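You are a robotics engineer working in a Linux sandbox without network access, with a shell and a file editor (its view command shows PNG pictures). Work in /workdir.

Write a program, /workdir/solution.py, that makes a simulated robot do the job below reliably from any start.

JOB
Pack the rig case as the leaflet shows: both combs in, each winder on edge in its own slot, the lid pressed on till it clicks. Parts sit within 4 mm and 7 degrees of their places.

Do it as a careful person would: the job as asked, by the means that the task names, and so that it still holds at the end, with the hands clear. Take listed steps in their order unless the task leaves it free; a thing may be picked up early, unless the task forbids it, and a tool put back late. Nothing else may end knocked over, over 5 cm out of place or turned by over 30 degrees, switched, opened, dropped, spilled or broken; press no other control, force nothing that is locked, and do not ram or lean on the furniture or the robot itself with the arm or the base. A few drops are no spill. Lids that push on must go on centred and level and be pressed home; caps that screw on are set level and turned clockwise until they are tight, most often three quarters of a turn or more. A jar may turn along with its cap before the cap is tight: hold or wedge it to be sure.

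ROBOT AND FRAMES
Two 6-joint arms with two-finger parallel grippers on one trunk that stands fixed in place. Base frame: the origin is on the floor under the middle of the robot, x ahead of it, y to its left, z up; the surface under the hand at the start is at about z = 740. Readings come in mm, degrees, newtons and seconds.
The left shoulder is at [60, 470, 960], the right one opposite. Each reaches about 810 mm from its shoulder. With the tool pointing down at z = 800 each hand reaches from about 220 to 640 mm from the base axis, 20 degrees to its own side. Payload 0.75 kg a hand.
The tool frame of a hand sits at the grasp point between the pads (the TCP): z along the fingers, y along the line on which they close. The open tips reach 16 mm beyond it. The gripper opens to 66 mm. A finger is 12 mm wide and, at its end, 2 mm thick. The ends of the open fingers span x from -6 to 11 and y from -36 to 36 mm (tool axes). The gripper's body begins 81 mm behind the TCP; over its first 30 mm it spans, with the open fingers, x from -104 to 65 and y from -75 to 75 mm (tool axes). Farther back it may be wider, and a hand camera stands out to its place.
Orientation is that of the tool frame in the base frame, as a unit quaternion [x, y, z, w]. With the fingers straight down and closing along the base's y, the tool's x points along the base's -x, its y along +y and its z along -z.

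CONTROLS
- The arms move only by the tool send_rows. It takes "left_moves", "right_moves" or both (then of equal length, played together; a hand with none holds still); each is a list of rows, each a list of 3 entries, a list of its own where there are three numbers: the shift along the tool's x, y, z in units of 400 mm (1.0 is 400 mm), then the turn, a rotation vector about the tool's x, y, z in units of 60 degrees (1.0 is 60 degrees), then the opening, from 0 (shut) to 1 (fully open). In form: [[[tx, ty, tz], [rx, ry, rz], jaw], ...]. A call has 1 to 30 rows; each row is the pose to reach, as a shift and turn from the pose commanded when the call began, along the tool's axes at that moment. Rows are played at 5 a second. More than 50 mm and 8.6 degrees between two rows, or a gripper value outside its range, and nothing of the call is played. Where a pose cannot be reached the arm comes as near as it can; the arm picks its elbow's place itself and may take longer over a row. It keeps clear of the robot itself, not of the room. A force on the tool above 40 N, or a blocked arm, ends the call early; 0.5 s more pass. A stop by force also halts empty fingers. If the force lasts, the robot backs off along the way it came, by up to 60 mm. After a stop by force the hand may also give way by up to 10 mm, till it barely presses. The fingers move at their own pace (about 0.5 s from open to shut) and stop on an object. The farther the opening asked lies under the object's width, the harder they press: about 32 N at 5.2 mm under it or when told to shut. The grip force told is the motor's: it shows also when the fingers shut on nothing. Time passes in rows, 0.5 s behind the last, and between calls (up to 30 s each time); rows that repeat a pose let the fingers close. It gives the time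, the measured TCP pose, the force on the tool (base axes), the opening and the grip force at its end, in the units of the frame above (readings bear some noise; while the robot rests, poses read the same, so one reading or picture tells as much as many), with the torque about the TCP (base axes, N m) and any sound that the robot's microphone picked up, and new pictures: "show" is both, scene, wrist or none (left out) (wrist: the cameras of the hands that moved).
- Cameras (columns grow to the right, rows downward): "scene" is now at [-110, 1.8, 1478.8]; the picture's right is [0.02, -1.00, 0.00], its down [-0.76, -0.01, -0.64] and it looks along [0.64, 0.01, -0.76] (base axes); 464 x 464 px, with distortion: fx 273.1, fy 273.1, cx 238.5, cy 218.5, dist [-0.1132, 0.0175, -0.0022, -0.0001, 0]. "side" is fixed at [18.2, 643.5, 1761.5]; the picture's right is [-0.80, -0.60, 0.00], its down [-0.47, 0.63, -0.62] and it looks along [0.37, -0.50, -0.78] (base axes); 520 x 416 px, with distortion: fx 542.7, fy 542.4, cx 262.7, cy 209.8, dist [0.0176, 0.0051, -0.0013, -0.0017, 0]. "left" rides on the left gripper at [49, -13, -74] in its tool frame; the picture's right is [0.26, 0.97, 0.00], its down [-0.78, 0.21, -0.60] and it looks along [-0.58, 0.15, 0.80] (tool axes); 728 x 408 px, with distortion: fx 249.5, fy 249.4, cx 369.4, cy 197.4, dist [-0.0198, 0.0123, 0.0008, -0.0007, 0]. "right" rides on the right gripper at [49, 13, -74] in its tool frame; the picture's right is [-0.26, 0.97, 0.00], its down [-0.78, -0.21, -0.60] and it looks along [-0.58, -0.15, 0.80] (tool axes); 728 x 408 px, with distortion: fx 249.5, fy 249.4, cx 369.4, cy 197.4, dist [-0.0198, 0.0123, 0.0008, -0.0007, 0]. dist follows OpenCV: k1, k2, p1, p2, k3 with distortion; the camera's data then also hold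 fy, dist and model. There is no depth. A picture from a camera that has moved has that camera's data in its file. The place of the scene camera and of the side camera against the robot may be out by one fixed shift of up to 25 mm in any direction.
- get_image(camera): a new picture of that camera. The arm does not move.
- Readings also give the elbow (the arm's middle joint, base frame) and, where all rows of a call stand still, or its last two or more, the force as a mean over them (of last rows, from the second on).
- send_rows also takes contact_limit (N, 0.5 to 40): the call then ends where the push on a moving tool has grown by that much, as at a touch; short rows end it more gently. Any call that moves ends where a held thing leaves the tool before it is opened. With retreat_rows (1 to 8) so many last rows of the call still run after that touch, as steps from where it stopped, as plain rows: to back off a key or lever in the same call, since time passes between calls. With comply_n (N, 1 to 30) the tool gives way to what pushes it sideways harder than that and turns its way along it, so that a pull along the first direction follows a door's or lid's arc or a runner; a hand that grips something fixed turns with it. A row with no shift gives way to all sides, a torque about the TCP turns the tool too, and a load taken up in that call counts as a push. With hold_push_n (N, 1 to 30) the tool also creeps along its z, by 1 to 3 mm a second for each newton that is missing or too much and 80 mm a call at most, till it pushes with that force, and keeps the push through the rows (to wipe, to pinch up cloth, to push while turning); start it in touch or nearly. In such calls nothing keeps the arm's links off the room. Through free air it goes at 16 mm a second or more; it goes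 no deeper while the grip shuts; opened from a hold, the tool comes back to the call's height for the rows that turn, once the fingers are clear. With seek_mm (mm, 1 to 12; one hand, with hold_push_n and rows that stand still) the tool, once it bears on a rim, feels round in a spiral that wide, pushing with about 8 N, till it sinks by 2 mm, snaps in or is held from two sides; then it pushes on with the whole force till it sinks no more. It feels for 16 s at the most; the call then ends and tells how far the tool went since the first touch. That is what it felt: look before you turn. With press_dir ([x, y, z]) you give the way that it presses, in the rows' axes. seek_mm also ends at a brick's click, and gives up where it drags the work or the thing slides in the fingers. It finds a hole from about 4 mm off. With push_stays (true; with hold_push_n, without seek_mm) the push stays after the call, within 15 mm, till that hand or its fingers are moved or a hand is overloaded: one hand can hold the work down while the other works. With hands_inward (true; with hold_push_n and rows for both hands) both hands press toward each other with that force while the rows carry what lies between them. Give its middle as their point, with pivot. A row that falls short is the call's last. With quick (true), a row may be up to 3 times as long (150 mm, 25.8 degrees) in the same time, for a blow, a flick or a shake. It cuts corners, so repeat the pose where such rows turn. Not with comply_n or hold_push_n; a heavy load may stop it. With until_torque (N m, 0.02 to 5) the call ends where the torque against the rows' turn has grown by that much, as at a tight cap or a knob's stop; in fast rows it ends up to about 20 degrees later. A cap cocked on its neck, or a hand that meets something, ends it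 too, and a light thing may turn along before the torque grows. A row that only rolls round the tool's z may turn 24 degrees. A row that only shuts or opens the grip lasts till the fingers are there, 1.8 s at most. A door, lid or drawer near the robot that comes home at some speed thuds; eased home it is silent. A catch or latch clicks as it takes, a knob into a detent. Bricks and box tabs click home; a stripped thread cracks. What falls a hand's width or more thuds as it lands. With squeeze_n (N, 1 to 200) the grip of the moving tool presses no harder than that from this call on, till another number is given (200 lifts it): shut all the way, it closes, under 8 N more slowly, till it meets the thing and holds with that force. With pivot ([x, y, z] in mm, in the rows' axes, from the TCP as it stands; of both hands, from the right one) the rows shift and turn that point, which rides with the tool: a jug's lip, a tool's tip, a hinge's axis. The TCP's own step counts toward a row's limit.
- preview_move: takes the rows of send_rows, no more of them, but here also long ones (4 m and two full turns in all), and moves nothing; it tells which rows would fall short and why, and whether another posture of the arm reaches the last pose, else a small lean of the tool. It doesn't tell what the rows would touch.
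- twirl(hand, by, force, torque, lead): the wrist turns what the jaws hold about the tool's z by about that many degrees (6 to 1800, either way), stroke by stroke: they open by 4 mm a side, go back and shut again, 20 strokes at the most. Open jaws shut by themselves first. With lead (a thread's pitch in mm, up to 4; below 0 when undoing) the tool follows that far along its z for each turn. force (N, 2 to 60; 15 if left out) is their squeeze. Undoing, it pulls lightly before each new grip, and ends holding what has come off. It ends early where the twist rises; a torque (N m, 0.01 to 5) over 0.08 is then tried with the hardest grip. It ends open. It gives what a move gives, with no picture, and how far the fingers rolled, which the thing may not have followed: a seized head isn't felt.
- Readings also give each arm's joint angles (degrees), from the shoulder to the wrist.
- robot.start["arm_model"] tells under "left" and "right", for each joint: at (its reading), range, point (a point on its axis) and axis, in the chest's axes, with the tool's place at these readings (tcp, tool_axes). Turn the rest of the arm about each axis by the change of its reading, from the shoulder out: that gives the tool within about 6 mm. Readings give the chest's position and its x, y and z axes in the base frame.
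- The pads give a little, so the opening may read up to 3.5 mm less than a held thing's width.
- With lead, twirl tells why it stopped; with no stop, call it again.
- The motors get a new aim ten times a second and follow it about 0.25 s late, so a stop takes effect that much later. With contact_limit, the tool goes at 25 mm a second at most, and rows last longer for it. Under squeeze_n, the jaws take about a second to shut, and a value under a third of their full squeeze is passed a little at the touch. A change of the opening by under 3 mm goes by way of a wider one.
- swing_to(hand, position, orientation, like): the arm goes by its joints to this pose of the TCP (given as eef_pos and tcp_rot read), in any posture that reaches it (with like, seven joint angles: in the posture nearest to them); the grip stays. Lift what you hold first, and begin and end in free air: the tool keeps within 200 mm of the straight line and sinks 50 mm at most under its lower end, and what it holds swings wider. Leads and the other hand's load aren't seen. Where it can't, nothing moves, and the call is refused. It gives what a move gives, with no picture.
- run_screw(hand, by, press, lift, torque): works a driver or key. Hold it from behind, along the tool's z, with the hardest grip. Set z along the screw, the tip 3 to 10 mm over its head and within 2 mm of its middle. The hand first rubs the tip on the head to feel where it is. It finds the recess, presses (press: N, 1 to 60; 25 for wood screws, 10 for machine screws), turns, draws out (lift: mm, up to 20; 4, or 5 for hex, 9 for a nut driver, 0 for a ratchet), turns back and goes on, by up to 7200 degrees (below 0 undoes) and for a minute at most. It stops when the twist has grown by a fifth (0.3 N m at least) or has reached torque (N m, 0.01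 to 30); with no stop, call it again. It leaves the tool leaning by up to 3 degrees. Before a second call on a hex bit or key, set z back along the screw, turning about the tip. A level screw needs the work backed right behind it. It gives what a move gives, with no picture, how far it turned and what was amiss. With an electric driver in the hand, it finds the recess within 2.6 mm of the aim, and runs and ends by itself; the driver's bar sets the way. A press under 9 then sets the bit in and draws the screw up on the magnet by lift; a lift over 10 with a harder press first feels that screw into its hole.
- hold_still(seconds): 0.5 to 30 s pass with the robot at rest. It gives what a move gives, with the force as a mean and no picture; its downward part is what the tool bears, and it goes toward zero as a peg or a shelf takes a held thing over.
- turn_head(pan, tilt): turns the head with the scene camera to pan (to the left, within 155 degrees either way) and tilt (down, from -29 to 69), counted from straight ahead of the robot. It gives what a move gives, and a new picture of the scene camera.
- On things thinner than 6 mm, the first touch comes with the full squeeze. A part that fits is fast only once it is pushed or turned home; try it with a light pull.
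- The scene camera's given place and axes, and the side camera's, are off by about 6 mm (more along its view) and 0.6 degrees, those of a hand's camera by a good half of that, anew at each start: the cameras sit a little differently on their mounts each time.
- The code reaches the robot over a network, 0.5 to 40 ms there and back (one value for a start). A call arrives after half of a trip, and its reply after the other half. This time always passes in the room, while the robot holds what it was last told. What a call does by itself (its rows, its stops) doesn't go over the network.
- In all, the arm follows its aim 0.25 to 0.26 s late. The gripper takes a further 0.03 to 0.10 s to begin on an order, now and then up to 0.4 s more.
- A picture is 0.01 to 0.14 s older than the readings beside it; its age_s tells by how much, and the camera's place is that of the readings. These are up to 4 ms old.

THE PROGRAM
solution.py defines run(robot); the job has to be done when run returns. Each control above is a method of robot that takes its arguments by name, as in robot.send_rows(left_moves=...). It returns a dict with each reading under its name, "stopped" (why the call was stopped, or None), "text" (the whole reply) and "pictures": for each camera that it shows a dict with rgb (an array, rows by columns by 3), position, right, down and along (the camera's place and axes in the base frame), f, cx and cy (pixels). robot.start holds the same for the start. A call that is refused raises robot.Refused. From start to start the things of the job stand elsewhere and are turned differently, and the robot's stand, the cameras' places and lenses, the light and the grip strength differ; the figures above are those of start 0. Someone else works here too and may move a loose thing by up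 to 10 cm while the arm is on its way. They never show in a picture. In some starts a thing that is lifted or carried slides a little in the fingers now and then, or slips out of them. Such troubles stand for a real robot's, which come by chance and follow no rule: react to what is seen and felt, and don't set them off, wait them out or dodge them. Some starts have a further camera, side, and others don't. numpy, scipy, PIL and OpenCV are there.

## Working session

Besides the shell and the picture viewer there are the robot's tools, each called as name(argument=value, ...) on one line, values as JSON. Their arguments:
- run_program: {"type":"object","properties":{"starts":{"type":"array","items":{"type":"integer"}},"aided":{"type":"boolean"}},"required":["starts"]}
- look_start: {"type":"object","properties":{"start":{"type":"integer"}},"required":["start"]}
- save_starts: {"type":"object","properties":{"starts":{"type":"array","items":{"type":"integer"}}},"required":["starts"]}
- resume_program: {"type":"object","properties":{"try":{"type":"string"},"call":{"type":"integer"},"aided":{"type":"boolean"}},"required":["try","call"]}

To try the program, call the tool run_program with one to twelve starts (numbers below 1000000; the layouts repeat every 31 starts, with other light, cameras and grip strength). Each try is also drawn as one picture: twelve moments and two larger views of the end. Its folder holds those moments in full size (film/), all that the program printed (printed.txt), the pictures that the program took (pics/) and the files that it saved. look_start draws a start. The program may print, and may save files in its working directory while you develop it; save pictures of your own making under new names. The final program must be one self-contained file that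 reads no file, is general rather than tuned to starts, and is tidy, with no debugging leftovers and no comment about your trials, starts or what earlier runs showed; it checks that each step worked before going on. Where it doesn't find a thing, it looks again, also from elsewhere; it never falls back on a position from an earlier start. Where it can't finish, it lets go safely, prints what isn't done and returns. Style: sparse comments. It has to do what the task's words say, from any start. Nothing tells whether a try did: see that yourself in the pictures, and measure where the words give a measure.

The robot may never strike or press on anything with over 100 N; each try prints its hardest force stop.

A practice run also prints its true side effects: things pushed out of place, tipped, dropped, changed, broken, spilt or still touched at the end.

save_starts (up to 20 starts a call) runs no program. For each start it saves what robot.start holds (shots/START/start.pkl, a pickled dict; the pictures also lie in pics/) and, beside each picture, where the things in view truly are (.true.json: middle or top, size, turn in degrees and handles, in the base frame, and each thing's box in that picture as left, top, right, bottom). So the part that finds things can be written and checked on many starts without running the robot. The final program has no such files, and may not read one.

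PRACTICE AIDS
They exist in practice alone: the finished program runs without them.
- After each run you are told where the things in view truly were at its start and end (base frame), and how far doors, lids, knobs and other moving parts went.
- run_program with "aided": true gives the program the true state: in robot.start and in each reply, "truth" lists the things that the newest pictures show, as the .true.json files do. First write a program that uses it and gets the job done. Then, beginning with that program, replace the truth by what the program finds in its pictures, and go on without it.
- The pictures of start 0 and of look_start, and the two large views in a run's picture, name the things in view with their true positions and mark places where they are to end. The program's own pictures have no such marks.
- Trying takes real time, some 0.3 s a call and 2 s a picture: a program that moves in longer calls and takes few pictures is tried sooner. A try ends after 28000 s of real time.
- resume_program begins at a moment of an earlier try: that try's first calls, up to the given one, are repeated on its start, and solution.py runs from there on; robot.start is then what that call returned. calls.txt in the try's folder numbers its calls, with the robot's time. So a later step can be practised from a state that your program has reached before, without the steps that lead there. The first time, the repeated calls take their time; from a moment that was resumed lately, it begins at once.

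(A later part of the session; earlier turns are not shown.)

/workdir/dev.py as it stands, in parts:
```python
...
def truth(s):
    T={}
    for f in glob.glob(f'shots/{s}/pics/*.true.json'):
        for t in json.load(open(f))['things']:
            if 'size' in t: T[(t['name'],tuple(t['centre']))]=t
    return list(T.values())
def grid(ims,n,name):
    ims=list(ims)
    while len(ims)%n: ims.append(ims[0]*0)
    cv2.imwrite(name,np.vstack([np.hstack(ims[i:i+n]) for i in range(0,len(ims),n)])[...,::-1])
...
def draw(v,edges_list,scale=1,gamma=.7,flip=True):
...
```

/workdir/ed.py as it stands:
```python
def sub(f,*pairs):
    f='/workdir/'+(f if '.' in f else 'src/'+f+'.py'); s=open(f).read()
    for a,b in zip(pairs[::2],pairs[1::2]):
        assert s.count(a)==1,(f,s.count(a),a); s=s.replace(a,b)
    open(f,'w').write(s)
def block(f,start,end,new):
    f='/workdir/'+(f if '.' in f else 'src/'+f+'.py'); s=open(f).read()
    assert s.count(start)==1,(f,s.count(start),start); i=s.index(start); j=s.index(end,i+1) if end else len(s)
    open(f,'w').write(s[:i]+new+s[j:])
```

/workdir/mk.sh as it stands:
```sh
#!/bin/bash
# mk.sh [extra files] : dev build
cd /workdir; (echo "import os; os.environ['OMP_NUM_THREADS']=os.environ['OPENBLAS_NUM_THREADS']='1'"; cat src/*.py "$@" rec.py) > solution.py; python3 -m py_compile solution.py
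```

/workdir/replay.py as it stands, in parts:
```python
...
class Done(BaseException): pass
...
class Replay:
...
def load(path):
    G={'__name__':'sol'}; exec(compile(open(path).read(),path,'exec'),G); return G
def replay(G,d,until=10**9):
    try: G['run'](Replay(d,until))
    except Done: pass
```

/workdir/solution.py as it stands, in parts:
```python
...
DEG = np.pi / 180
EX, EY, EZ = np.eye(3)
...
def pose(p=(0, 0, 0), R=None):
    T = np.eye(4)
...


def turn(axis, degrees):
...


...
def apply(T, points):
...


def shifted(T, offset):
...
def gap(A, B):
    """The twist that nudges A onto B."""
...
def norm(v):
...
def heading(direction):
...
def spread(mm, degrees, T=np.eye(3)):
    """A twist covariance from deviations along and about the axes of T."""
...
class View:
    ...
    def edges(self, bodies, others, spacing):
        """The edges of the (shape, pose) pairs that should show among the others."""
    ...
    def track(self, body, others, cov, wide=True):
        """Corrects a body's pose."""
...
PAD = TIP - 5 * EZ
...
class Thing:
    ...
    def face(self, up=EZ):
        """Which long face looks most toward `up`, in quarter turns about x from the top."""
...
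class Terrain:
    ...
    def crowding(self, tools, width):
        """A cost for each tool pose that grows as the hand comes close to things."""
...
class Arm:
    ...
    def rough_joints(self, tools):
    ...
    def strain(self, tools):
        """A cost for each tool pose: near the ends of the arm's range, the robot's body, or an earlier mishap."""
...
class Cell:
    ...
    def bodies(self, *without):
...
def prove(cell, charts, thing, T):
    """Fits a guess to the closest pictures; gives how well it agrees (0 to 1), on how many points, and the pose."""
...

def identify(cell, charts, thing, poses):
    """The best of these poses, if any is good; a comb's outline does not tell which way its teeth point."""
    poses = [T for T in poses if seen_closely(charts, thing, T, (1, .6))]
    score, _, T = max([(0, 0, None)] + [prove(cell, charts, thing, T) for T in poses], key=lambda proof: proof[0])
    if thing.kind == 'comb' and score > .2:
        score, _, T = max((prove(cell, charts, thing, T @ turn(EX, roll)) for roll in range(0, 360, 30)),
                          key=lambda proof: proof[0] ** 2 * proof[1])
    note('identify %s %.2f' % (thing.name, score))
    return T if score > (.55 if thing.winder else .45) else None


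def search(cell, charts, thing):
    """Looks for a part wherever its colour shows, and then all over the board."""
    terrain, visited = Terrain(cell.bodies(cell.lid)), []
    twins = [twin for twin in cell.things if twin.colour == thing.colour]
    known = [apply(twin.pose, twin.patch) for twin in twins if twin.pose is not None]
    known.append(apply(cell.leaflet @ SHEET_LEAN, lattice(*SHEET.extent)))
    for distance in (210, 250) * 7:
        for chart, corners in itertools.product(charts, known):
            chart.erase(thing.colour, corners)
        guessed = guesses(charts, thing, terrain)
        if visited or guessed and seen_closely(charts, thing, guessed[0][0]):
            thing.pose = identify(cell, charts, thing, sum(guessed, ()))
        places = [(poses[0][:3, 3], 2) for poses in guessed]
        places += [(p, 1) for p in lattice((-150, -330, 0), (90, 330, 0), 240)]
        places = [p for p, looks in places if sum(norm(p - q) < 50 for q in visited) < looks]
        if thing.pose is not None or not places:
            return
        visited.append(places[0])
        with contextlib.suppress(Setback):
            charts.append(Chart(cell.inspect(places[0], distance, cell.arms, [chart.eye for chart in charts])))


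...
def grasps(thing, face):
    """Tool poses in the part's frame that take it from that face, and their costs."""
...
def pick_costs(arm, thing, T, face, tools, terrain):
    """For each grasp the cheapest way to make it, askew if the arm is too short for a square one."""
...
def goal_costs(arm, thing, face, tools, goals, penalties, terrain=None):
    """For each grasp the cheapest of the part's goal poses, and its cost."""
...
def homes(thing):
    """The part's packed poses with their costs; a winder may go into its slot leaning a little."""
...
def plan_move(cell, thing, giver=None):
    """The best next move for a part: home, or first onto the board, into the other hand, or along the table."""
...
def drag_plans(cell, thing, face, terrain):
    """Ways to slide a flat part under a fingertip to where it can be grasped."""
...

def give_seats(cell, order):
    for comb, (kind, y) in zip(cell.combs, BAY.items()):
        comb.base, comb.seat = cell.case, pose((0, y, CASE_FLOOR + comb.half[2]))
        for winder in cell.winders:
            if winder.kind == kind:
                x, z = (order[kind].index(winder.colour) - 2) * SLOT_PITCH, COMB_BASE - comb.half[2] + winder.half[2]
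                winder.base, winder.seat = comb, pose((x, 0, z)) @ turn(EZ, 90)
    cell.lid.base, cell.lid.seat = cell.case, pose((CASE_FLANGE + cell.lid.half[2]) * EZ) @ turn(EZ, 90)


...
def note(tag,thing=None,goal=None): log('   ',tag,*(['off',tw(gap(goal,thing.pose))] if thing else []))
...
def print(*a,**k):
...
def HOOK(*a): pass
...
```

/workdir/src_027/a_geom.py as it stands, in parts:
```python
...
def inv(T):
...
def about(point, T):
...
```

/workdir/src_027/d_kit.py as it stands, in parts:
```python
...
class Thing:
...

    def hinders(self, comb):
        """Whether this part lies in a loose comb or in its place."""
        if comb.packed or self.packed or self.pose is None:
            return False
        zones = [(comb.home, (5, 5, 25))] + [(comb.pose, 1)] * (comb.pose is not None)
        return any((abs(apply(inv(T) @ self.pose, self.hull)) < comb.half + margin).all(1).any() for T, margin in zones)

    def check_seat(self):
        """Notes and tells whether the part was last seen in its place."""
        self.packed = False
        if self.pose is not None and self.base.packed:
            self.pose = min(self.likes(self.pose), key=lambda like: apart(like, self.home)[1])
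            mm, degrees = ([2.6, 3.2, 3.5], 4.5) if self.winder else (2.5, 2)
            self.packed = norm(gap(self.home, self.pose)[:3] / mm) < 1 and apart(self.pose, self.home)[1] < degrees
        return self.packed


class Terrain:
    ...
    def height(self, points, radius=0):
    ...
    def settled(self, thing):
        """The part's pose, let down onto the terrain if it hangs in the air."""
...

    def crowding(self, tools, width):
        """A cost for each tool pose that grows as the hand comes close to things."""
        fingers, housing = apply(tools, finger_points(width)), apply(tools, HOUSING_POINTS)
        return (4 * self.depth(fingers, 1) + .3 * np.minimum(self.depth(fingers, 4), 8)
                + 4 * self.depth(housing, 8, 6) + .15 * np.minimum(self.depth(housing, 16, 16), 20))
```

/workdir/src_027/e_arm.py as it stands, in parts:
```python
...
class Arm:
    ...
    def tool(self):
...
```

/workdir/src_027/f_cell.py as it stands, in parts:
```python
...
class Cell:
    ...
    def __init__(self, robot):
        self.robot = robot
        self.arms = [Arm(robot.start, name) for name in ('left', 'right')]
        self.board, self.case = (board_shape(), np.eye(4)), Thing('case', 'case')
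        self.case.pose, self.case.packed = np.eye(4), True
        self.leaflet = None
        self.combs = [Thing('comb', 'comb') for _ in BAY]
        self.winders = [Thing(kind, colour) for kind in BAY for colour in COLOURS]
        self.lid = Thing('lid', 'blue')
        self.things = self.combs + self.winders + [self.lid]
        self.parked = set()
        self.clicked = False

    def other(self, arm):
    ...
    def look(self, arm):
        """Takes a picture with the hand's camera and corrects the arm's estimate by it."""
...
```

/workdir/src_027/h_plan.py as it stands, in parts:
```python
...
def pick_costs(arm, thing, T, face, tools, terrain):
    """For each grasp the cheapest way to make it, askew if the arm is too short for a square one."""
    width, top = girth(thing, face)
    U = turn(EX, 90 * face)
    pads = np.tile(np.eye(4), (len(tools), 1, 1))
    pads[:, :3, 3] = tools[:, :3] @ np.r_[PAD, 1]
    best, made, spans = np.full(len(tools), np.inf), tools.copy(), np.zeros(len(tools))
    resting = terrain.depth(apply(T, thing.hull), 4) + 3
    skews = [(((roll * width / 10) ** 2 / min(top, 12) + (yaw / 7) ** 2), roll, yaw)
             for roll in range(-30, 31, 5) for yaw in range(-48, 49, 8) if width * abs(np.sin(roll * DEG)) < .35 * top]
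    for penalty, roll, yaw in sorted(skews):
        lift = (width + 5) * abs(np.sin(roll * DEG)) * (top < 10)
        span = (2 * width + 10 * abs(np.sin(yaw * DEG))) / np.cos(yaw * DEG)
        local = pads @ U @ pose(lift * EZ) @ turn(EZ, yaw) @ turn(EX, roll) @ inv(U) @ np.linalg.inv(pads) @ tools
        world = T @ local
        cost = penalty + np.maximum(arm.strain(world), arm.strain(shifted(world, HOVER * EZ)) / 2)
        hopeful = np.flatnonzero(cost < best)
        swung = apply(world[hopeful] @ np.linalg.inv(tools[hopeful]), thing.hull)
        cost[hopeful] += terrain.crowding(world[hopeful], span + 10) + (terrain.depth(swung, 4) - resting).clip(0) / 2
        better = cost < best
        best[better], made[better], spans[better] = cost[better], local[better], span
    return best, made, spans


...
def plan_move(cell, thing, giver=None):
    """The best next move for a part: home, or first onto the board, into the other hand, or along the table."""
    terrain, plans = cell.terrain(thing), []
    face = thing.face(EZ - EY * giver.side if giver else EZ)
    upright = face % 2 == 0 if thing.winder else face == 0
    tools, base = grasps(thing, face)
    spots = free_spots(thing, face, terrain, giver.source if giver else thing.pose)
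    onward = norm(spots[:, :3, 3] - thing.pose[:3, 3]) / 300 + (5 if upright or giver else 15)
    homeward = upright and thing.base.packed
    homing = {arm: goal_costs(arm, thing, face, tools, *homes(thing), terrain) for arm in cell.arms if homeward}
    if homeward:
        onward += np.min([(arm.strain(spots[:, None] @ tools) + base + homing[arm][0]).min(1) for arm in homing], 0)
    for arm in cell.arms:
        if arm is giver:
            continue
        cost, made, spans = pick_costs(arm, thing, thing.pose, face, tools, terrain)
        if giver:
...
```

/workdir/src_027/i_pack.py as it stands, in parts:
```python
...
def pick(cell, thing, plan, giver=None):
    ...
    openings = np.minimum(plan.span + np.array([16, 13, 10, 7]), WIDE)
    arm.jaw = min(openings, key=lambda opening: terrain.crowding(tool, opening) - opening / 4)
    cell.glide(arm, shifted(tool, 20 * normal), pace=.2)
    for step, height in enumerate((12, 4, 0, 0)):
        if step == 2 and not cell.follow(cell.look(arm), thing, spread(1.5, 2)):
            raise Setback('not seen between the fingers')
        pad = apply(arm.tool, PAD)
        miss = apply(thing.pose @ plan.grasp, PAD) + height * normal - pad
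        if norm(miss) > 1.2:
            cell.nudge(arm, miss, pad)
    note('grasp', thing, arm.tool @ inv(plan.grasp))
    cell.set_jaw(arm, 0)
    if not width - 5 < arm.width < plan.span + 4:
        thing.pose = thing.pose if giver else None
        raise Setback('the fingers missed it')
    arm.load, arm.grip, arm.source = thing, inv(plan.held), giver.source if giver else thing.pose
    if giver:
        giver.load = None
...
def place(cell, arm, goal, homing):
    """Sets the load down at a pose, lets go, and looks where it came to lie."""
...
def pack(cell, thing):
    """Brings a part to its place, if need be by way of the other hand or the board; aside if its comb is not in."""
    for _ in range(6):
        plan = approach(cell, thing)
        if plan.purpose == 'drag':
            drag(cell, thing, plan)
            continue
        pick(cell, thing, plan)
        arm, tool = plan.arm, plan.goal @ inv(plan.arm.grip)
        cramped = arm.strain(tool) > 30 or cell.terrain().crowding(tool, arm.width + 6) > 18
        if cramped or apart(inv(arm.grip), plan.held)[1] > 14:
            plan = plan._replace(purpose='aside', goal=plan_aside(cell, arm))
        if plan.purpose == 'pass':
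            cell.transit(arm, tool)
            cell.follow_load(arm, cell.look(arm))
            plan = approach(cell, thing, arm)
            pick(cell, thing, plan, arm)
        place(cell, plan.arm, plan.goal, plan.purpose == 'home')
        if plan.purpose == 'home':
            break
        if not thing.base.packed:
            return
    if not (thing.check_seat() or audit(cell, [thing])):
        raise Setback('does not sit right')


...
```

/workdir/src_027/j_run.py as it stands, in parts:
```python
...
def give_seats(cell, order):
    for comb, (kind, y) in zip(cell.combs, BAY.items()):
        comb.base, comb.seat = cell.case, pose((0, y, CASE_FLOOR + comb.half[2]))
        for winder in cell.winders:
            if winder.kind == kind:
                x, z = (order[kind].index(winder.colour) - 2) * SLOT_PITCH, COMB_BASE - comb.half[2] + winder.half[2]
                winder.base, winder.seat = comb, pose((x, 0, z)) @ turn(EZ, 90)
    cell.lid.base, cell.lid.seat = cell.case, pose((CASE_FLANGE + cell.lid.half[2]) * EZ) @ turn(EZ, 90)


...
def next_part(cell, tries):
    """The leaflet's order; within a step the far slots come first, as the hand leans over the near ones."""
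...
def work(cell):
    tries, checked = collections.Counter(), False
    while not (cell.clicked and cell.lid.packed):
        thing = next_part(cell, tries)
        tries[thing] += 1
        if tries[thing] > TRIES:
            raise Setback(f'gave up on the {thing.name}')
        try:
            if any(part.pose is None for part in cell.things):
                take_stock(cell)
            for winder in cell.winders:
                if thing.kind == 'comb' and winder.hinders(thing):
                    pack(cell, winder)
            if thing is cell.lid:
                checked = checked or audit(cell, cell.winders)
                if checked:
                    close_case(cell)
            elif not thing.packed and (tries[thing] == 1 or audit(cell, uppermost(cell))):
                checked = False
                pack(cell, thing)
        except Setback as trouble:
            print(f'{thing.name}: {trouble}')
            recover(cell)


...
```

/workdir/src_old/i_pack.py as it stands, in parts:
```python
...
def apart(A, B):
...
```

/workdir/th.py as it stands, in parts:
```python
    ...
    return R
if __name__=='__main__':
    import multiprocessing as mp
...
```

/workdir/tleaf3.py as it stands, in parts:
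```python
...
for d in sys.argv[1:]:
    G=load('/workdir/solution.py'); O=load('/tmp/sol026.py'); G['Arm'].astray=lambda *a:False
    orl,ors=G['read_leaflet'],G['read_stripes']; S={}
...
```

```bash
cd /workdir && cp -r src src_031 && cat > snap.py <<'E'
# snap.py run calls : pickles the cell as it was at those looks; restore(G, run, call) -> cell, view
import sys
from replay import *
def restore(G,run,n):
    S=pickle.load(open('/tmp/snap_%s_%s.pkl'%(run,n),'rb'))
    c=G['Cell'](Replay('runs/'+run)); c.leaflet=S['leaflet']
    G['give_seats'](c,{'long':['red','yellow','blue','orange','green'],'short':['blue','green','orange','red','yellow']})
    for t,(p,k) in zip(c.things,S['things']): t.pose,t.packed=p,k
    for a,d in zip(c.arms,S['arms']): a.__dict__.update(d)
    v=G['View'].__new__(G['View']); v.__dict__.update(S['view'])
    return c,v
if __name__=='__main__':
    d='runs/'+sys.argv[1]; G=load(d+'/solution.py'); want=eval(sys.argv[2])
    def hook(kind,v,c,x):
        if kind=='look' and v.n in want:
            pickle.dump(dict(leaflet=c.leaflet,things=[(t.pose,t.packed) for t in c.things],view={k:w for k,w in v.__dict__.items() if k not in('last','fits')},
              arms=[{k:v for k,v in a.__dict__.items() if k not in ('kin','load')} for a in c.arms]),open('/tmp/snap_%s_%s.pkl'%(sys.argv[1],v.n),'wb'))
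    G['HOOK']=hook
    replay(G,d,max(want))
E
export OMP_NUM_THREADS=1; time python3 snap.py 032_start18610 "(125,136,140,153)"; ./mk.sh
cat > t10.py <<'E'
from snap import *
import numpy as np
G=load('solution.py'); globals().update({k:v for k,v in G.items() if k not in ('print','load','__name__')})
np.set_printoptions(precision=1,suppress=True,linewidth=200)
c,v=restore(G,'032_start18610',136)
th=[t for t in c.things if t.name=='long orange winder'][0]
for t in c.things: print(t.name,t.pose[:3,3],t.packed)
arm=c.arms[0]; arm.mishaps=[]
th.pose=shifted(th.pose,(0,0,-1.5))
terrain=c.terrain(th); face=th.face(); tools,base=grasps(th,face)
cost,made,spans=pick_costs(arm,th,th.pose,face,tools,terrain)
end=goal_costs(arm,th,face,tools,*homes(th),terrain)[0]
print(th.pose[:3,:3])
for k in np.argsort(cost+base)[:25]:
    U=turn(EX,-90*face); W=th.pose@made[k]
    print(apply(U@tools[k],PAD),round(np.arcsin((U@tools[k])[2,0])/DEG),'skew',gap(U@tools[k],U@made[k])[3:]/DEG,'base %.1f pick %.1f strain %.1f crowd %.1f end %.1f span %.1f'%(base[k],cost[k],arm.strain(W),terrain.crowding(W,spans[k]+10),end[k],spans[k]),arm.rough_joints(W)/DEG)
E
python3 t10.py
```

```text
long orange winder: not where it was
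long orange winder: the fingers missed it
long orange winder: no grasp in reach
comb [ 0.7 45.  12.3] True
comb [  0.7 -69.8  12.5] True
long red winder [-33.  312.2  15.2] False
long orange winder [145.1 177.7   4.4] False
long yellow winder [ 13.1 312.2  15.2] False
long green winder [53.  43.3 21.9] True
long blue winder [-171.1  328.3   15. ] False
short red winder [-170.2  223.2   15. ] False
short orange winder [-46.2 190.   14.3] False
short yellow winder [  0.  190.3  13.9] False
short green winder [ 93.2 189.9  14.9] False
short blue winder [167.8 299.2   2.8] False
lid [   9.9 -334.    25.3] False
[[-0.  -1.  -0.1]
 [ 1.  -0.   0.1]
 [-0.1 -0.1  1. ]]
[12.  0.  8.] 24 skew [-25.  -0.  -0.] base 0.5 pick 14.5 strain 1.9 crowd 2.3 end 12.3 span 8.9 [-20.1  66.3  44.  -24.1  36.9 -83.7]
[24.  0. 12.] 32 skew [-20.   -1.4   7.9] base 6.0 pick 9.2 strain 1.3 crowd 0.0 end 3.7 span 10.4 [-17.3  65.5  46.4 -35.3  38.1 -81. ]
[24.  0.  8.] 24 skew [-25.  -0.  -0.] base 1.8 pick 14.3 strain 1.1 crowd 2.9 end 8.7 span 8.9 [-19.   65.1  46.5 -25.9  36.1 -81. ]
[36.  0. 12.] 24 skew [-20.   -1.4   7.9] base 8.0 pick 8.7 strain 0.8 crowd 0.0 end 5.4 span 10.4 [-18.6  64.5  45.6 -20.3  39.3 -94.4]
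[12.  0. 12.] 16 skew [-25.   0.   0.] base 4.5 pick 12.4 strain 2.1 crowd 0.0 end inf span 8.9 [-22.7  66.2  41.1  -7.7  39.6 -99.4]
[24.  0. 12.] 24 skew [-25.  -0.  -0.] base 5.8 pick 11.1 strain 0.8 crowd 0.0 end 8.2 span 8.9 [-18.9  64.5  46.9 -25.8  36.3 -81.2]
[36.  0. 12.] 32 skew [-15.  -1.   8.] base 8.2 pick 8.7 strain 3.7 crowd 0.0 end 2.3 span 10.4 [-15.5  68.1  40.1 -33.3  46.3 -85.3]
[24.  0. 12.] 16 skew [-25.   0.   0.] base 5.8 pick 11.3 strain 1.0 crowd 0.0 end 17.9 span 8.9 [-21.6  64.8  44.3  -9.1  38.2 -97.2]
[12.  0. 12.] 24 skew [-20.   -1.4   7.9] base 4.5 pick 12.8 strain 2.8 crowd 2.0 end 11.7 span 10.4 [-20.8  67.1  40.  -17.3  41.3 -99.2]
[12.  0. 12.] 32 skew [-25.  -0.  -0.] base 4.7 pick 12.6 strain 2.2 crowd 0.0 end 6.1 span 8.9 [-17.5  66.9  44.8 -39.9  38.5 -68.7]
[12.  0.  8.] 32 skew [-25.  -0.  -0.] base 0.7 pick 16.7 strain 2.7 crowd 3.7 end 6.4 span 8.9 [-17.5  67.5  44.3 -40.1  38.3 -68.5]
[12.  0. 12.] 40 skew [-20.   -1.4   7.9] base 5.1 pick 12.3 strain 2.9 crowd 1.5 end 3.3 span 10.4 [-16.1  67.8  45.2 -49.4  39.7 -68.7]
[36.  0. 12.] 16 skew [-20.   -1.4   7.9] base 8.0 pick 10.2 strain 2.3 crowd 0.0 end 12.7 span 10.4 [ -21.1   66.3   39.7   -5.5   44.8 -108.3]
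[ 0.  0. 12.] 16 skew [-25.   0.   0.] base 4.0 pick 14.3 strain 3.9 crowd 0.0 end inf span 8.9 [ -23.8   68.    37.4   -6.4   41.3 -101.5]
[ 0.  0. 12.] 24 skew [-20.   -1.4   7.9] base 4.0 pick 14.5 strain 4.8 crowd 1.8 end 16.4 span 10.4 [ -21.9   68.7   36.5  -15.8   42.7 -101.6]
[24. -0.  8.] -24 skew [-25.  -0.  -0.] base 5.1 pick 13.5 strain 1.2 crowd 2.0 end 10.3 span 8.9 [-19.4  65.3  45.6 -25.4  36.9  98. ]
[12. -0.  8.] -16 skew [-25.   0.   0.] base 2.7 pick 16.0 strain 3.3 crowd 2.5 end inf span 8.9 [-23.2  67.4  39.   -7.6  40.7  80.1]
[48.  0. 12.] 32 skew [-15.  -1.   8.] base 11.4 pick 7.6 strain 2.6 crowd 0.0 end 1.0 span 10.4 [-14.4  67.1  42.3 -34.5  46.  -83.1]
[48.  0. 12.] 24 skew [-20.   -1.4   7.9] base 11.1 pick 8.3 strain 0.4 crowd 0.0 end 3.2 span 10.4 [-17.5  63.5  47.9 -21.7  38.6 -92. ]
[36.  0. 12.] 8 skew [-25.   0.  -0.] base 8.2 pick 11.7 strain 1.4 crowd 0.0 end inf span 8.9 [ -23.2   65.1   42.1    4.5   42.1 -109. ]
[48.  0. 12.] 16 skew [-20.   0.   0.] base 11.1 pick 8.9 strain 2.3 crowd 0.0 end 8.5 span 8.9 [-18.8  66.2  39.9 -11.6  46.3 -94.7]
[36.  0. 12.] 40 skew [-14.9  -2.1  15.9] base 8.7 pick 11.3 strain 0.9 crowd 1.5 end 0.9 span 12.1 [-14.7  64.8  50.7 -49.   37.6 -75.8]
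[24.  0. 12.] 8 skew [-25.   0.  -0.] base 6.0 pick 14.1 strain 2.9 crowd 0.9 end inf span 8.9 [ -24.3   66.9   38.5    5.2   44.1 -110.5]
[24. -0. 12.] -24 skew [-25.  -0.  -0.] base 9.1 pick 11.2 strain 0.9 crowd 0.0 end 9.9 span 8.9 [-19.4  64.7  46.  -25.3  37.1  97.9]
[36. -0. 12.] -24 skew [-20.   -1.4   7.9] base 11.4 pick 9.0 strain 1.1 crowd 0.0 end 6.6 span 10.4 [-19.1  65.   44.1 -19.9  40.4  84.7]
real	0m30.253s
user	0m28.798s
sys	0m0.221s
```

```bash
cd /workdir && export OMP_NUM_THREADS=1; cat dev.py | head -40; cat > t10b.py <<'E'
from snap import *
import numpy as np, dev
G=load('solution.py'); globals().update({k:v for k,v in G.items() if k not in ('print','load','__name__')})
np.set_printoptions(precision=2,suppress=True,linewidth=200)
c,v=restore(G,'032_start18610',125)
th=[t for t in c.things if t.name=='long orange winder'][0]
ims=[]
def show(T):
    e=v.edges([(th.shape,T)],c.bodies(th),4); im=dev.draw(v,[(e.points,(0,255,255))],3); ims.append(im[480:1224,760:1200].copy())
print(th.pose); show(th.pose)
f=v.track(th.body,c.bodies(th),spread([4,4,2],[2.5,2.5,4])); print(f.matched,f.share,f.pose); show(f.pose)
f=v.track((th.shape,pose((144,177,3))@turn(EZ,90)),c.bodies(th),spread([4,4,2],[2.5,2.5,4])); print(f.matched,f.share,f.pose); show(f.pose)
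dev.grid(ims,3,'v/a.png')
E
python3 t10b.py
```

```text
import numpy as np, cv2, pickle, json, glob
from scipy.spatial.transform import Rotation as Rot
def camT(p):
    T=np.eye(4); T[:3,:3]=np.c_[p['right'],p['down'],p['along']]; T[:3,3]=p['position']
    u,_,v=np.linalg.svd(T[:3,:3]); T[:3,:3]=u@v
    return T
def proj(p,X,T=None):
    T=camT(p) if T is None else T
    Xc=(np.asarray(X,float)-T[:3,3])@T[:3,:3]
    x=Xc[...,0]/Xc[...,2]; y=Xc[...,1]/Xc[...,2]; k1,k2,p1,p2,k3=p['dist']; r=x*x+y*y; g=1+k1*r+k2*r*r+k3*r**3
    return np.stack([p['f']*(x*g+2*p1*x*y+p2*(r+2*x*x))+p['cx'],p['fy']*(y*g+p1*(r+2*y*y)+2*p2*x*y)+p['cy']],-1)
def truth(s):
    T={}
    for f in glob.glob(f'shots/{s}/pics/*.true.json'):
        for t in json.load(open(f))['things']:
            if 'size' in t: T[(t['name'],tuple(t['centre']))]=t
    return list(T.values())
def grid(ims,n,name):
    ims=list(ims)
    while len(ims)%n: ims.append(ims[0]*0)
    cv2.imwrite(name,np.vstack([np.hstack(ims[i:i+n]) for i in range(0,len(ims),n)])[...,::-1])
np.set_printoptions(precision=2,suppress=True,linewidth=170)
exec(open('/workdir/src/a_geom.py').read())
def kin(s):
    d=pickle.load(open(f'/workdir/shots/{s}/start.pkl','rb'))
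    return {h:Kinematics(d['arm_model'][h],np.array(d['chest position'])) for h in ('left','right')}
exec(open('/workdir/src/b_vision.py').read())
def draw(v,edges_list,scale=1,gamma=.7,flip=True):
    im=(255*(v.rgb/255.)**gamma).astype(np.uint8)
    im=cv2.resize(im,None,fx=scale,fy=scale,interpolation=cv2.INTER_CUBIC)
    m=cv2.resize(v.clear,None,fx=scale,fy=scale,interpolation=cv2.INTER_NEAREST)==0
    im[m]=im[m]*np.array([1,.8,1])
    for P,col in edges_list:
        for u in (v.project(P)+.5)*scale-.5:
            if abs(u).max()<5000: cv2.circle(im,tuple(np.round(u*8).astype(int).tolist()),8,col,-1,cv2.LINE_AA,3)
    return np.ascontiguousarray(im[::-1,::-1]) if flip else im
def toolT(r,h): return pose(r[h+'_eef_pos'],Rotation.from_quat(r[h+'_tcp_rot']).as_matrix())
exec(open('/workdir/src/c_fingers.py').read())
def mountfit(r,h):
    v=View(r['pictures'][h]); nom=v.pose=inv(toolT(r,h))@v.pose; e=finger_edges(r[h+'_grip_width'])
[[ -0.04  -0.96  -0.27 147.86]
 [  1.    -0.03  -0.06 176.81]
 [  0.05  -0.27   0.96   4.4 ]
 [  0.     0.     0.     1.  ]]
55 0.45081967213114754 [[ -0.04  -0.96  -0.28 145.45]
 [  1.    -0.02  -0.06 177.18]
 [  0.05  -0.28   0.96   4.27]
 [  0.     0.     0.     1.  ]]
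176 0.9361702127659575 [[ -0.02  -1.    -0.01 144.32]
 [  1.    -0.02   0.01 177.36]
 [ -0.01  -0.01   1.     3.16]
 [  0.     0.     0.     1.  ]]
```

View /workdir/v/a.png

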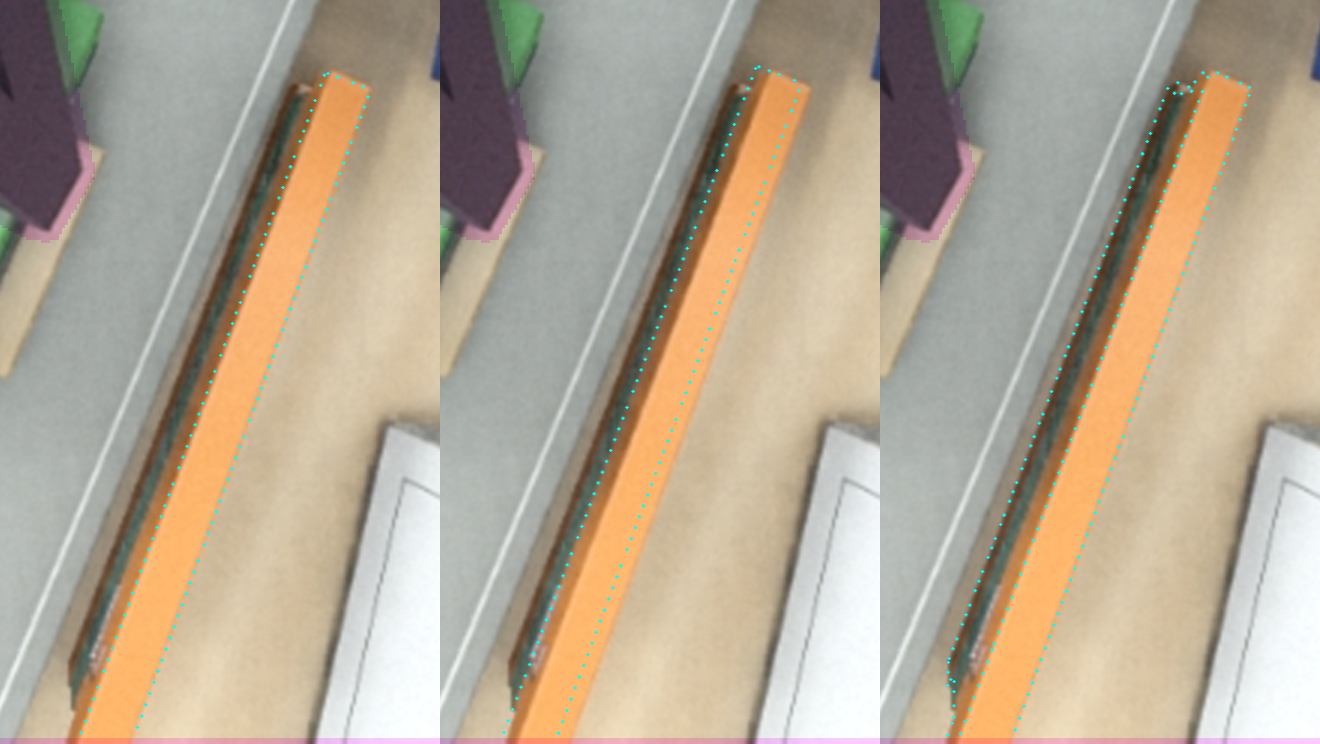

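```bash
cd /workdir && export OMP_NUM_THREADS=1; cat > t10c.py <<'E'
from snap import *
import numpy as np
G=load('solution.py'); globals().update({k:v for k,v in G.items() if k not in ('print','load','__name__')})
np.set_printoptions(precision=1,suppress=True,linewidth=200)
c,v=restore(G,'032_start18610',153)
th=[t for t in c.things if t.name=='long orange winder'][0]; bl=[t for t in c.things if t.name=='short blue winder'][0]
print(th.pose, c.leaflet[:3,3], heading(c.leaflet[:3,0]))
for a in c.arms: a.mishaps=[]
keep=bl.pose
for T in (th.pose,pose((150.5,212,-7.5))@turn(EZ,90)@turn(EX,90),pose((160,177,-7.5))@turn(EZ,90)@turn(EX,90)):
  for b in (keep,None):
    th.pose=T; bl.pose=b
    try:
        p=plan_move(c,th); print(T[:3,3],b is None,p.purpose,p.cost,p.goal[:3,3])
    except Setback as e:
        print(T[:3,3],b is None,e,[(round(p.cost,1),p.goal[:2,3]) for p in sorted(drag_plans(c,th,th.face(),c.terrain(th)),key=lambda p:p.cost)[:4]])
E
python3 t10c.py; grep -c . tab.txt; head -c 3000 tab.txt
```

```text
[[  0.1  -0.    1.  174.1]
 [  1.    0.   -0.1 171.9]
 [ -0.    1.    0.   -7.1]
 [  0.    0.    0.    1. ]] [219.4 -28.  -11.9] 8.356508706556573
[174.1 171.9  -7.1] False no grasp in reach [(np.float64(inf), array([162.1, 171.9])), (np.float64(inf), array([162.1, 131.9])), (np.float64(inf), array([162.1,  71.9])), (np.float64(inf), array([162.1,   1.9]))]
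[174.1 171.9  -7.1] True drag 90.44634919600985 [174.1 341.9  -7.5]
[150.5 212.   -7.5] False no grasp in reach [(np.float64(inf), array([150.5, 172. ])), (np.float64(inf), array([150.5, 112. ])), (np.float64(inf), array([150.5,  42. ])), (np.float64(inf), array([150.5, -38. ]))]
[150.5 212.   -7.5] True drag 60.10381210431495 [170.5 312.   -7.5]
[160.  177.   -7.5] False no grasp in reach [(np.float64(inf), array([148., 177.])), (np.float64(inf), array([148., 137.])), (np.float64(inf), array([148., 217.])), (np.float64(inf), array([148.,  77.]))]
[160.  177.   -7.5] True drag 65.13904831187581 [180.  277.   -7.5]
24
== 0 ['scene', 'right', 'left', 'side'] [306.4, 738.5, 1070.4] [336.1, -109.4, 1044.5] [1.1, 49.9] [0.0, 0.0, 960.1] {'scene': ((464, 464), 273.1), 'right': ((408, 728), 249.5), 'left': ((408, 728), 249.5), 'side': ((416, 520), 542.7)}
    case kit board [532.0, -5.0, 750.0] [780.0, 320.0, 20.0] -90.0 0 
    case lid [539.0, -291.0, 777.0] [239.0, 153.0, 50.0] -169.0 0 
    long blue winder [409.0, 284.0, 767.0] [130.0, 10.0, 30.0] -81.0 0 
    long green winder [478.0, 307.0, 767.0] [130.0, 10.0, 30.0] -90.0 0 
    long orange winder [347.0, 313.0, 745.0] [130.0, 10.0, 30.0] 99.0 90 
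    long red winder [524.0, 307.0, 767.0] [130.0, 10.0, 30.0] -90.0 0 
    long yellow winder [570.0, 307.0, 767.0] [130.0, 10.0, 30.0] -90.0 0 
    rig case [557.0, -5.0, 764.0] [239.0, 153.0, 24.0] -90.0 0 
    short blue winder [678.0, 351.0, 767.0] [83.0, 10.0, 30.0] 39.0 0 
    short green winder [662.0, 265.0, 767.0] [83.0, 10.0, 30.0] -107.0 0 
    short orange winder [512.0, 185.0, 767.0] [83.0, 10.0, 30.0] -90.0 0 
    short red winder [357.0, 2.0, 755.0] [83.0, 10.0, 30.0] 92.0 0 
    short yellow winder [558.0, 185.0, 767.0] [83.0, 10.0, 30.0] -90.0 0 
    slotted comb [388.0, 126.0, 760.0] [30.0, 139.0, 17.0] -19.0 0 
    slotted comb [414.0, -71.0, 760.0] [30.0, 139.0, 17.0] 0.0 0 
== 1 ['scene', 'right', 'left', 'side'] [328.3, 716.0, 1041.2] [365.9, -202.7, 1018.5] [-10.6, 47.8] [-0.0, 0.0, 959.9] {'scene': ((464, 464), 248.4), 'right': ((408, 728), 249.5), 'left': ((408, 728), 249.5), 'side': ((416, 520), 537.9)}
    case kit board [482.0, -55.0, 750.0] [780.0, 320.0, 20.0] -90.0 0 
    case lid [564.0, -345.0, 777.0] [239.0, 153.0, 50.0] -79.0 0 
    long blue winder [382.0, 257.0, 767.0] [130.0, 10.0, 30.0] -90.0 0 
    long green winder [428.0, 257.0, 767.0] [130.0, 10.0, 30.0] -90.0 0 
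    long orange winder [566.0, 257.0, 767.0] [130.0, 10.0, 30.0] -90.0 0 
    long red winder [474.0, 257.0, 767.0] [130.0, 10.0, 30.0] -90.0 0 
    long yellow winder [520.0, 257.0, 767.0] [130.0, 10.0, 30.0] -90.0 0 
```

```bash
cd /workdir && export OMP_NUM_THREADS=1; cat ed.py; PYTHONPATH=. python3 - <<'E'
from ed import *
sub('h_plan',"""        span = (2 * width + 10 * abs(np.sin(yaw * DEG))) / np.cos(yaw * DEG)
""","""        slants = np.abs([roll, yaw]) * DEG
        span = (2 * width + 10 * np.sin(slants).sum()) / np.cos(slants).prod()
""")
sub('d_kit',"""    def crowding(self, tools, width):""","""    def levelled(self, thing, T):
        \"\"\"The pose in which the part stands level on the terrain, under where its top is at T.\"\"\"
        k = np.argmax(abs(T[2, :3]))
        up = T[:3, k] * np.sign(T[2, k])
        T = about(T[:3, 3] + thing.half[k] * up, pose(R=Rotation.align_vectors([EZ], [up])[0].as_matrix())) @ T
        return shifted(T, (np.median(self.height(apply(T, thing.hull))) + thing.half[k] - T[2, 3]) * EZ)

    def crowding(self, tools, width):""")
E
python3 -c "import scipy; print(scipy.__version__)"; grep -n "def levelled" -A8 src/d_kit.py; cat tsearch.py
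```

```text
def sub(f,*pairs):
    f='/workdir/'+(f if '.' in f else 'src/'+f+'.py'); s=open(f).read()
    for a,b in zip(pairs[::2],pairs[1::2]):
        assert s.count(a)==1,(f,s.count(a),a); s=s.replace(a,b)
    open(f,'w').write(s)
def block(f,start,end,new):
    f='/workdir/'+(f if '.' in f else 'src/'+f+'.py'); s=open(f).read()
    assert s.count(start)==1,(f,s.count(start),start); i=s.index(start); j=s.index(end,i+1) if end else len(s)
    open(f,'w').write(s[:i]+new+s[j:])
1.16.1
165:    def levelled(self, thing, T):
166-        """The pose in which the part stands level on the terrain, under where its top is at T."""
167-        k = np.argmax(abs(T[2, :3]))
168-        up = T[:3, k] * np.sign(T[2, k])
169-        T = about(T[:3, 3] + thing.half[k] * up, pose(R=Rotation.align_vectors([EZ], [up])[0].as_matrix())) @ T
170-        return shifted(T, (np.median(self.height(apply(T, thing.hull))) + thing.half[k] - T[2, 3]) * EZ)
171-
172-    def crowding(self, tools, width):
173-        """A cost for each tool pose that grows as the hand comes close to things."""
import sys,pickle
from replay import *
import numpy as np
d='runs/025_start6214'
G=load(d+'/solution.py'); Rec=G['Rec']
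og,op=G['guesses'],G['prove']
def ps(T): return '%s hd %.0f z %.2f y %.2f'%(T[:3,3].round(0),G['heading'](T[:3,0]),T[2,2],T[2,1])
def guesses(charts,thing,terrain):
    r=og(charts,thing,terrain)
    if Rec.n>100 and len(charts)<=3:
        print(Rec.n,'guesses',[[ps(T) for T in p] for p in r])
        if len(charts)==3:
            ims=[]
            for c in charts:
                pix=c.view.project(c.GRID).astype(np.float32)
                rgb=cv2.remap(c.view.rgb,pix,None,cv2.INTER_LINEAR)[...,::-1].astype(np.uint8)
                ims.append(np.vstack([rgb[30:150,350:],np.dstack([c.cells['blue']*120]*3)[30:150,350:]]))
            cv2.imwrite('v/s%d.png'%Rec.n,cv2.resize(np.hstack(ims),None,fx=2,fy=2))
    return r
def prove(cell,charts,thing,T):
    r=op(cell,charts,thing,T)
    if Rec.n>100 and len(charts)<=3: print('   prove',ps(T),'->',round(r[0],2),r[1],ps(r[2]))
    return r
G['guesses'],G['prove']=guesses,prove
replay(G,d,303)
```

```bash
cd /workdir && export OMP_NUM_THREADS=1; PYTHONPATH=. python3 - <<'E'
from ed import *
sub('g_find',"""    note('identify %s %.2f' % (thing.name, score))
""","""    if score > .2:
        level = prove(cell, charts, thing, terrain.levelled(thing, T))
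        note('level %.2f %.2f' % (score, level[0])); HOOK('level', thing, score, T, level)
        score, _, T = level if level[0] > score else (score, 0, T)
    note('identify %s %.2f' % (thing.name, score))
""","def identify(cell, charts, thing, poses):","def identify(cell, charts, thing, poses, terrain):",
"identify(cell, charts, thing, sum(guessed, ()))","identify(cell, charts, thing, sum(guessed, ()), terrain)")
E
./mk.sh; cat > tlev.py <<'E'
import sys,json
from replay import *
import numpy as np, dev
for d in sys.argv[1:]:
    G=load('solution.py'); G['Arm'].astray=lambda *a:False
    s=int(d.split('start')[1])%31; TR=dev.truth(s); org=[np.array(t['centre'])+[25,0,2] for t in TR if t['name']=='case kit board'][0]
    def err(th,T):
        c=[t for t in TR if th.name in t['name']]
        if not c: return 0,0
        t=min(c,key=lambda t:np.linalg.norm(np.array(t['centre'])-org-T[:3,3]))
        tilt=np.degrees(np.arccos(min(1,abs(T[2,2])))); tt=min(t['tilt'],180-t['tilt'])
        return np.linalg.norm(np.array(t['centre'])-org-T[:3,3]),tilt-tt
    def hook(kind,*a):
        if kind=='level':
            th,sc,T,lv=a
            print(d,th.name.replace(' winder','').replace(' ','_'),'%.3f %.1f %.1f  %.3f %.1f %.1f'%(sc,*err(th,T),lv[0],*err(th,lv[2])),flush=True)
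    G['HOOK']=hook
    def stop(*a): raise Done()
    G['work']=stop
    replay(G,d)
E
ls -d runs/02[456]_* runs/032_* > /tmp/rl.txt; (time cat /tmp/rl.txt | xargs -P2 -n5 python3 tlev.py > /tmp/lev.txt 2>&1) 2>&1 | grep real; wc -l /tmp/lev.txt; awk 'NF==8 && ($4>2.5||$7>2.5||$5>5||$5<-5||$8>5||$8<-5)' /tmp/lev.txt | sed 's/runs.//' | head -100; awk 'NF!=8' /tmp/lev.txt | head
```

```text
real	4m57.200s
424 /tmp/lev.txt
024_start6218 long_red 0.657 3.0 11.7  0.841 0.3 0.1
024_start6220 lid 0.685 0.4 0.4  0.672 3.4 1.2
024_start6220 long_red 0.923 1.0 -0.8  0.700 4.3 -3.4
DIVERGED at 30 send_rows ['right_moves', 'show'] send_rows ['left_moves']
024_start6212 lid 0.476 3.1 3.6  0.635 1.8 0.2
DIVERGED at 30 send_rows ['right_moves', 'show'] send_rows ['left_moves']
024_start6227 lid 0.529 3.0 1.5  0.529 3.0 1.4
024_start6227 long_red 0.812 2.6 1.2  0.810 2.5 1.1
024_start6226 short_yellow 0.816 1.3 -0.1  0.228 9.4 -13.7
024_start6227 long_green 0.838 2.8 2.7  0.820 2.8 2.7
024_start6227 short_orange 0.525 8.2 16.0  0.638 1.2 1.3
024_start6227 short_yellow 0.780 2.7 1.1  0.762 3.2 1.1
025_start6207 comb 0.850 2.6 0.4  0.845 2.6 0.1
024_start6228 comb 0.742 1.7 7.2  0.728 0.5 0.6
025_start6213 long_red 0.666 3.5 12.9  0.769 0.4 0.2
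025_start6200 long_red 0.595 3.3 12.5  0.810 0.3 0.5
025_start6200 short_yellow 0.614 2.5 9.0  0.725 1.1 1.5
025_start6204 comb 0.754 1.8 7.0  0.733 2.6 0.7
025_start6214 short_orange 0.781 3.0 11.4  0.792 0.8 3.4
DIVERGED at 30 send_rows ['right_moves', 'show'] send_rows ['left_moves']
025_start6205 short_red 0.644 1.1 5.3  0.671 0.3 0.7
025_start6216 lid 0.393 6.3 2.4  0.576 1.6 0.7
026_start9302 comb 0.863 0.6 0.7  0.623 3.4 -19.4
026_start9302 long_orange 0.508 4.4 35.8  0.683 3.5 7.3
026_start9303 lid 0.433 3.6 3.4  0.554 1.5 0.5
026_start6204 long_orange 0.469 241.5 -6.9  0.478 241.5 -6.8
026_start6204 short_yellow 0.690 1.4 7.1  0.722 0.8 1.4
026_start9303 short_yellow 0.798 2.7 -0.5  0.822 2.4 -0.4
026_start9325 short_green 0.563 1.7 6.4  0.553 1.6 6.4
026_start9319 short_orange 0.810 0.6 1.0  0.724 2.0 7.1
026_start9321 long_red 0.725 2.2 7.7  0.749 0.6 0.6
026_start9326 short_red 0.645 3.0 11.0  0.793 0.5 1.3
026_start9326 short_yellow 0.778 1.6 -0.5  0.256 11.9 -14.8
026_start9328 short_green 0.816 2.6 2.2  0.799 2.4 1.8
032_start15510 long_red 0.769 5.0 0.9  0.755 5.6 1.0
032_start15510 long_orange 0.730 4.3 16.0  0.745 0.3 0.5
032_start15510 short_orange 0.575 5.4 14.3  0.737 4.0 1.1
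032_start15510 short_green 0.728 5.6 1.7  0.718 6.0 2.3
026_start9329 long_orange 0.829 1.5 0.3  0.737 6.9 -1.3
032_start18610 long_orange 0.746 4.1 16.2  0.722 0.1 0.2
032_start9310 long_orange 0.793 4.0 15.4  0.761 0.3 0.7
Traceback (most recent call last):
  File "/workdir/tlev.py", line 6, in <module>
    s=int(d.split('start')[1])%31; TR=dev.truth(s); org=[np.array(t['centre'])+[25,0,2] for t in TR if t['name']=='case kit board'][0]
                                                        ~~~~~~~~~~~~~~~~~~~~~~~~~~~~~~~~~~~~~~~~~~~~~~~~~~~~~~~~~~~~~~~~~~~~~~~~~~~^^^
IndexError: list index out of range
```

```bash
cd /workdir && export OMP_NUM_THREADS=1; PYTHONPATH=. python3 - <<'E'
from ed import *
block('g_find',"    if score > .2:\n        level","    note('identify","""    if score > .2:
        level_score, _, level = prove(cell, charts, thing, terrain.levelled(thing, T))
        if level_score > score - .06:
            score, T = max(score, level_score), level
""")
block('i_pack',"        view = cell.look(plan.arm)\n","        rivals += [thing.pose @ turn(EX, 180)]","""        view, rivals = cell.look(plan.arm), []
        if not giver:
            terrain = cell.terrain(thing)
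            thing.pose = terrain.settled(thing)
            rivals = [T for T in (before, terrain.levelled(thing, before)) if max(apart(T, thing.pose)) > 3]
""")
E
sed -n 1,32p src/i_pack.py; ./mk.sh; python3 t10.py | sed -n 17,30p
```

```text
# ---------------------------------------------------------------- picking and placing

def approach(cell, thing, giver=None):
    """Brings a hand over the part and looks, until the part is seen to lie as planned."""
    for attempt in range(4):
        if thing.pose is None:
            raise Setback('not found')
        plan, before = plan_move(cell, thing, giver), thing.pose
        normal = (thing.pose @ turn(EX, 90 * plan.face))[:3, 2]
        plan.arm.jaw = 2 * girth(thing, plan.face)[0] + 30 if giver else WIDE
        cell.transit(plan.arm, shifted(thing.pose @ plan.grasp, HOVER * normal))
        view, rivals = cell.look(plan.arm), []
        if not giver:
            terrain = cell.terrain(thing)
            thing.pose = terrain.settled(thing)
            rivals = [T for T in (before, terrain.levelled(thing, before)) if max(apart(T, thing.pose)) > 3]
        rivals += [thing.pose @ turn(EX, 180)] * (thing.kind == 'comb' and plan.face % 2)
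        if not cell.follow(view, thing, spread([4, 4, 2], [2.5, 2.5, 4]), rivals):
            thing.pose = thing.pose if giver else None
            raise Setback('not where it was')
        if not (attempt or giver) and strike_missing(cell, Chart(view), thing):
            take_stock(cell)
        elif max(apart(before, thing.pose)) < 6:
            return plan
    raise Setback('does not lie still')


def drag(cell, thing, plan):
    arm, tool, offset = plan.arm, thing.pose @ plan.grasp, gap(thing.pose, plan.goal)[:3]
    offset += 2 * unit(offset * [1, 1, 0])
[36.  0. 12.] 24 skew [-20.   -1.4   7.9] base 8.0 pick 8.7 strain 0.8 crowd 0.0 end 5.4 span 14.7 [-18.6  64.5  45.6 -20.3  39.3 -94.4]
[24.  0. 12.] 24 skew [-20.   0.   0.] base 5.8 pick 11.1 strain 4.5 crowd 0.0 end 8.2 span 13.1 [-18.4  68.5  37.2 -22.8  46.2 -86.7]
[36.  0. 12.] 32 skew [-15.  -1.   8.] base 8.2 pick 8.7 strain 3.7 crowd 0.0 end 2.3 span 13.5 [-15.5  68.1  40.1 -33.3  46.3 -85.3]
[12.  0. 12.] 32 skew [-25.  -0.  -0.] base 4.7 pick 12.6 strain 2.2 crowd 0.0 end 6.1 span 14.5 [-17.5  66.9  44.8 -39.9  38.5 -68.7]
[24.  0. 12.] 32 skew [-20.   -1.4   7.9] base 6.0 pick 11.6 strain 1.3 crowd 2.4 end 3.7 span 14.7 [-17.3  65.5  46.4 -35.3  38.1 -81. ]
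[36.  0. 12.] 16 skew [-20.   -1.4   7.9] base 8.0 pick 10.2 strain 2.3 crowd 0.0 end 12.7 span 14.7 [ -21.1   66.3   39.7   -5.5   44.8 -108.3]
[12.  0. 12.] 24 skew [-25.  -0.  -0.] base 4.5 pick 14.2 strain 1.5 crowd 2.4 end 11.7 span 14.5 [-20.1  65.7  44.3 -24.   37.  -83.8]
[48.  0. 12.] 32 skew [-15.  -1.   8.] base 11.4 pick 7.6 strain 2.6 crowd 0.0 end 1.0 span 13.5 [-14.4  67.1  42.3 -34.5  46.  -83.1]
[12.  0. 12.] 16 skew [-25.   0.   0.] base 4.5 pick 14.5 strain 2.1 crowd 2.1 end inf span 14.5 [-22.7  66.2  41.1  -7.7  39.6 -99.4]
[24.  0. 12.] 16 skew [-25.   0.   0.] base 5.8 pick 13.6 strain 1.0 crowd 2.3 end 17.9 span 14.5 [-21.6  64.8  44.3  -9.1  38.2 -97.2]
[48.  0. 12.] 24 skew [-15.  -1.   8.] base 11.1 pick 8.4 strain 3.4 crowd 0.0 end 3.2 span 13.5 [-16.8  67.5  38.5 -20.7  48.3 -95.8]
[12.  0. 12.] 40 skew [-20.   -1.4   7.9] base 5.1 pick 14.7 strain 2.9 crowd 3.9 end 3.3 span 14.7 [-16.1  67.8  45.2 -49.4  39.7 -68.7]
[36.  0. 12.] 8 skew [-25.   0.  -0.] base 8.2 pick 11.7 strain 1.4 crowd 0.0 end inf span 14.5 [ -23.2   65.1   42.1    4.5   42.1 -109. ]
[48.  0. 12.] 16 skew [-20.   0.   0.] base 11.1 pick 8.9 strain 2.3 crowd 0.0 end 8.5 span 13.1 [-18.8  66.2  39.9 -11.6  46.3 -94.7]
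```

```bash
cd /workdir && export OMP_NUM_THREADS=1; PYTHONPATH=. python3 - <<'E'
from ed import *
block('d_kit',"    def hinders(self, comb):","    def check_seat",'''    def hinders(self, other, stuck):
        """Whether this part lies close by one that is stuck, or as a winder in a loose comb or in its place."""
        if other is self or other.packed or self.packed or self.pose is None:
            return False
        zones = [(other.pose, 1), (other.home, (5, 5, 25))] * (self.winder and other.kind == 'comb')
        return any((abs(apply(inv(T) @ self.pose, self.hull)) < other.half + margin).all(1).any()
                   for T, margin in zones + [(other.pose, 30)] * stuck if T is not None)

''')
sub('h_plan',"homeward = upright and thing.base.packed","homeward = upright and thing is cell.due")
sub('f_cell',"        self.leaflet = None\n","        self.leaflet = self.due = None\n")
sub('i_pack',"aside if its comb is not in.","just aside if it is not due.","        if not thing.base.packed:\n            return","        if thing is not cell.due:\n            return",
"        if norm(miss) > 1.2:\n","        note('pickmiss %d %s jaw %.1f span %.1f' % (step, (miss @ np.c_[tool[:3, 1], normal]).round(1), arm.jaw, plan.span))\n        if norm(miss) > 1.2:\n")
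sub('j_run',"        thing = next_part(cell, tries)\n","        thing = cell.due = next_part(cell, tries)\n",
"""            for winder in cell.winders:
                if thing.kind == 'comb' and winder.hinders(thing):
                    pack(cell, winder)
""","""            for part in cell.things:
                if part.hinders(thing, tries[thing] % 3 == 0):
                    pack(cell, part)
""")
E
./mk.sh
```

```text
(no output)
```

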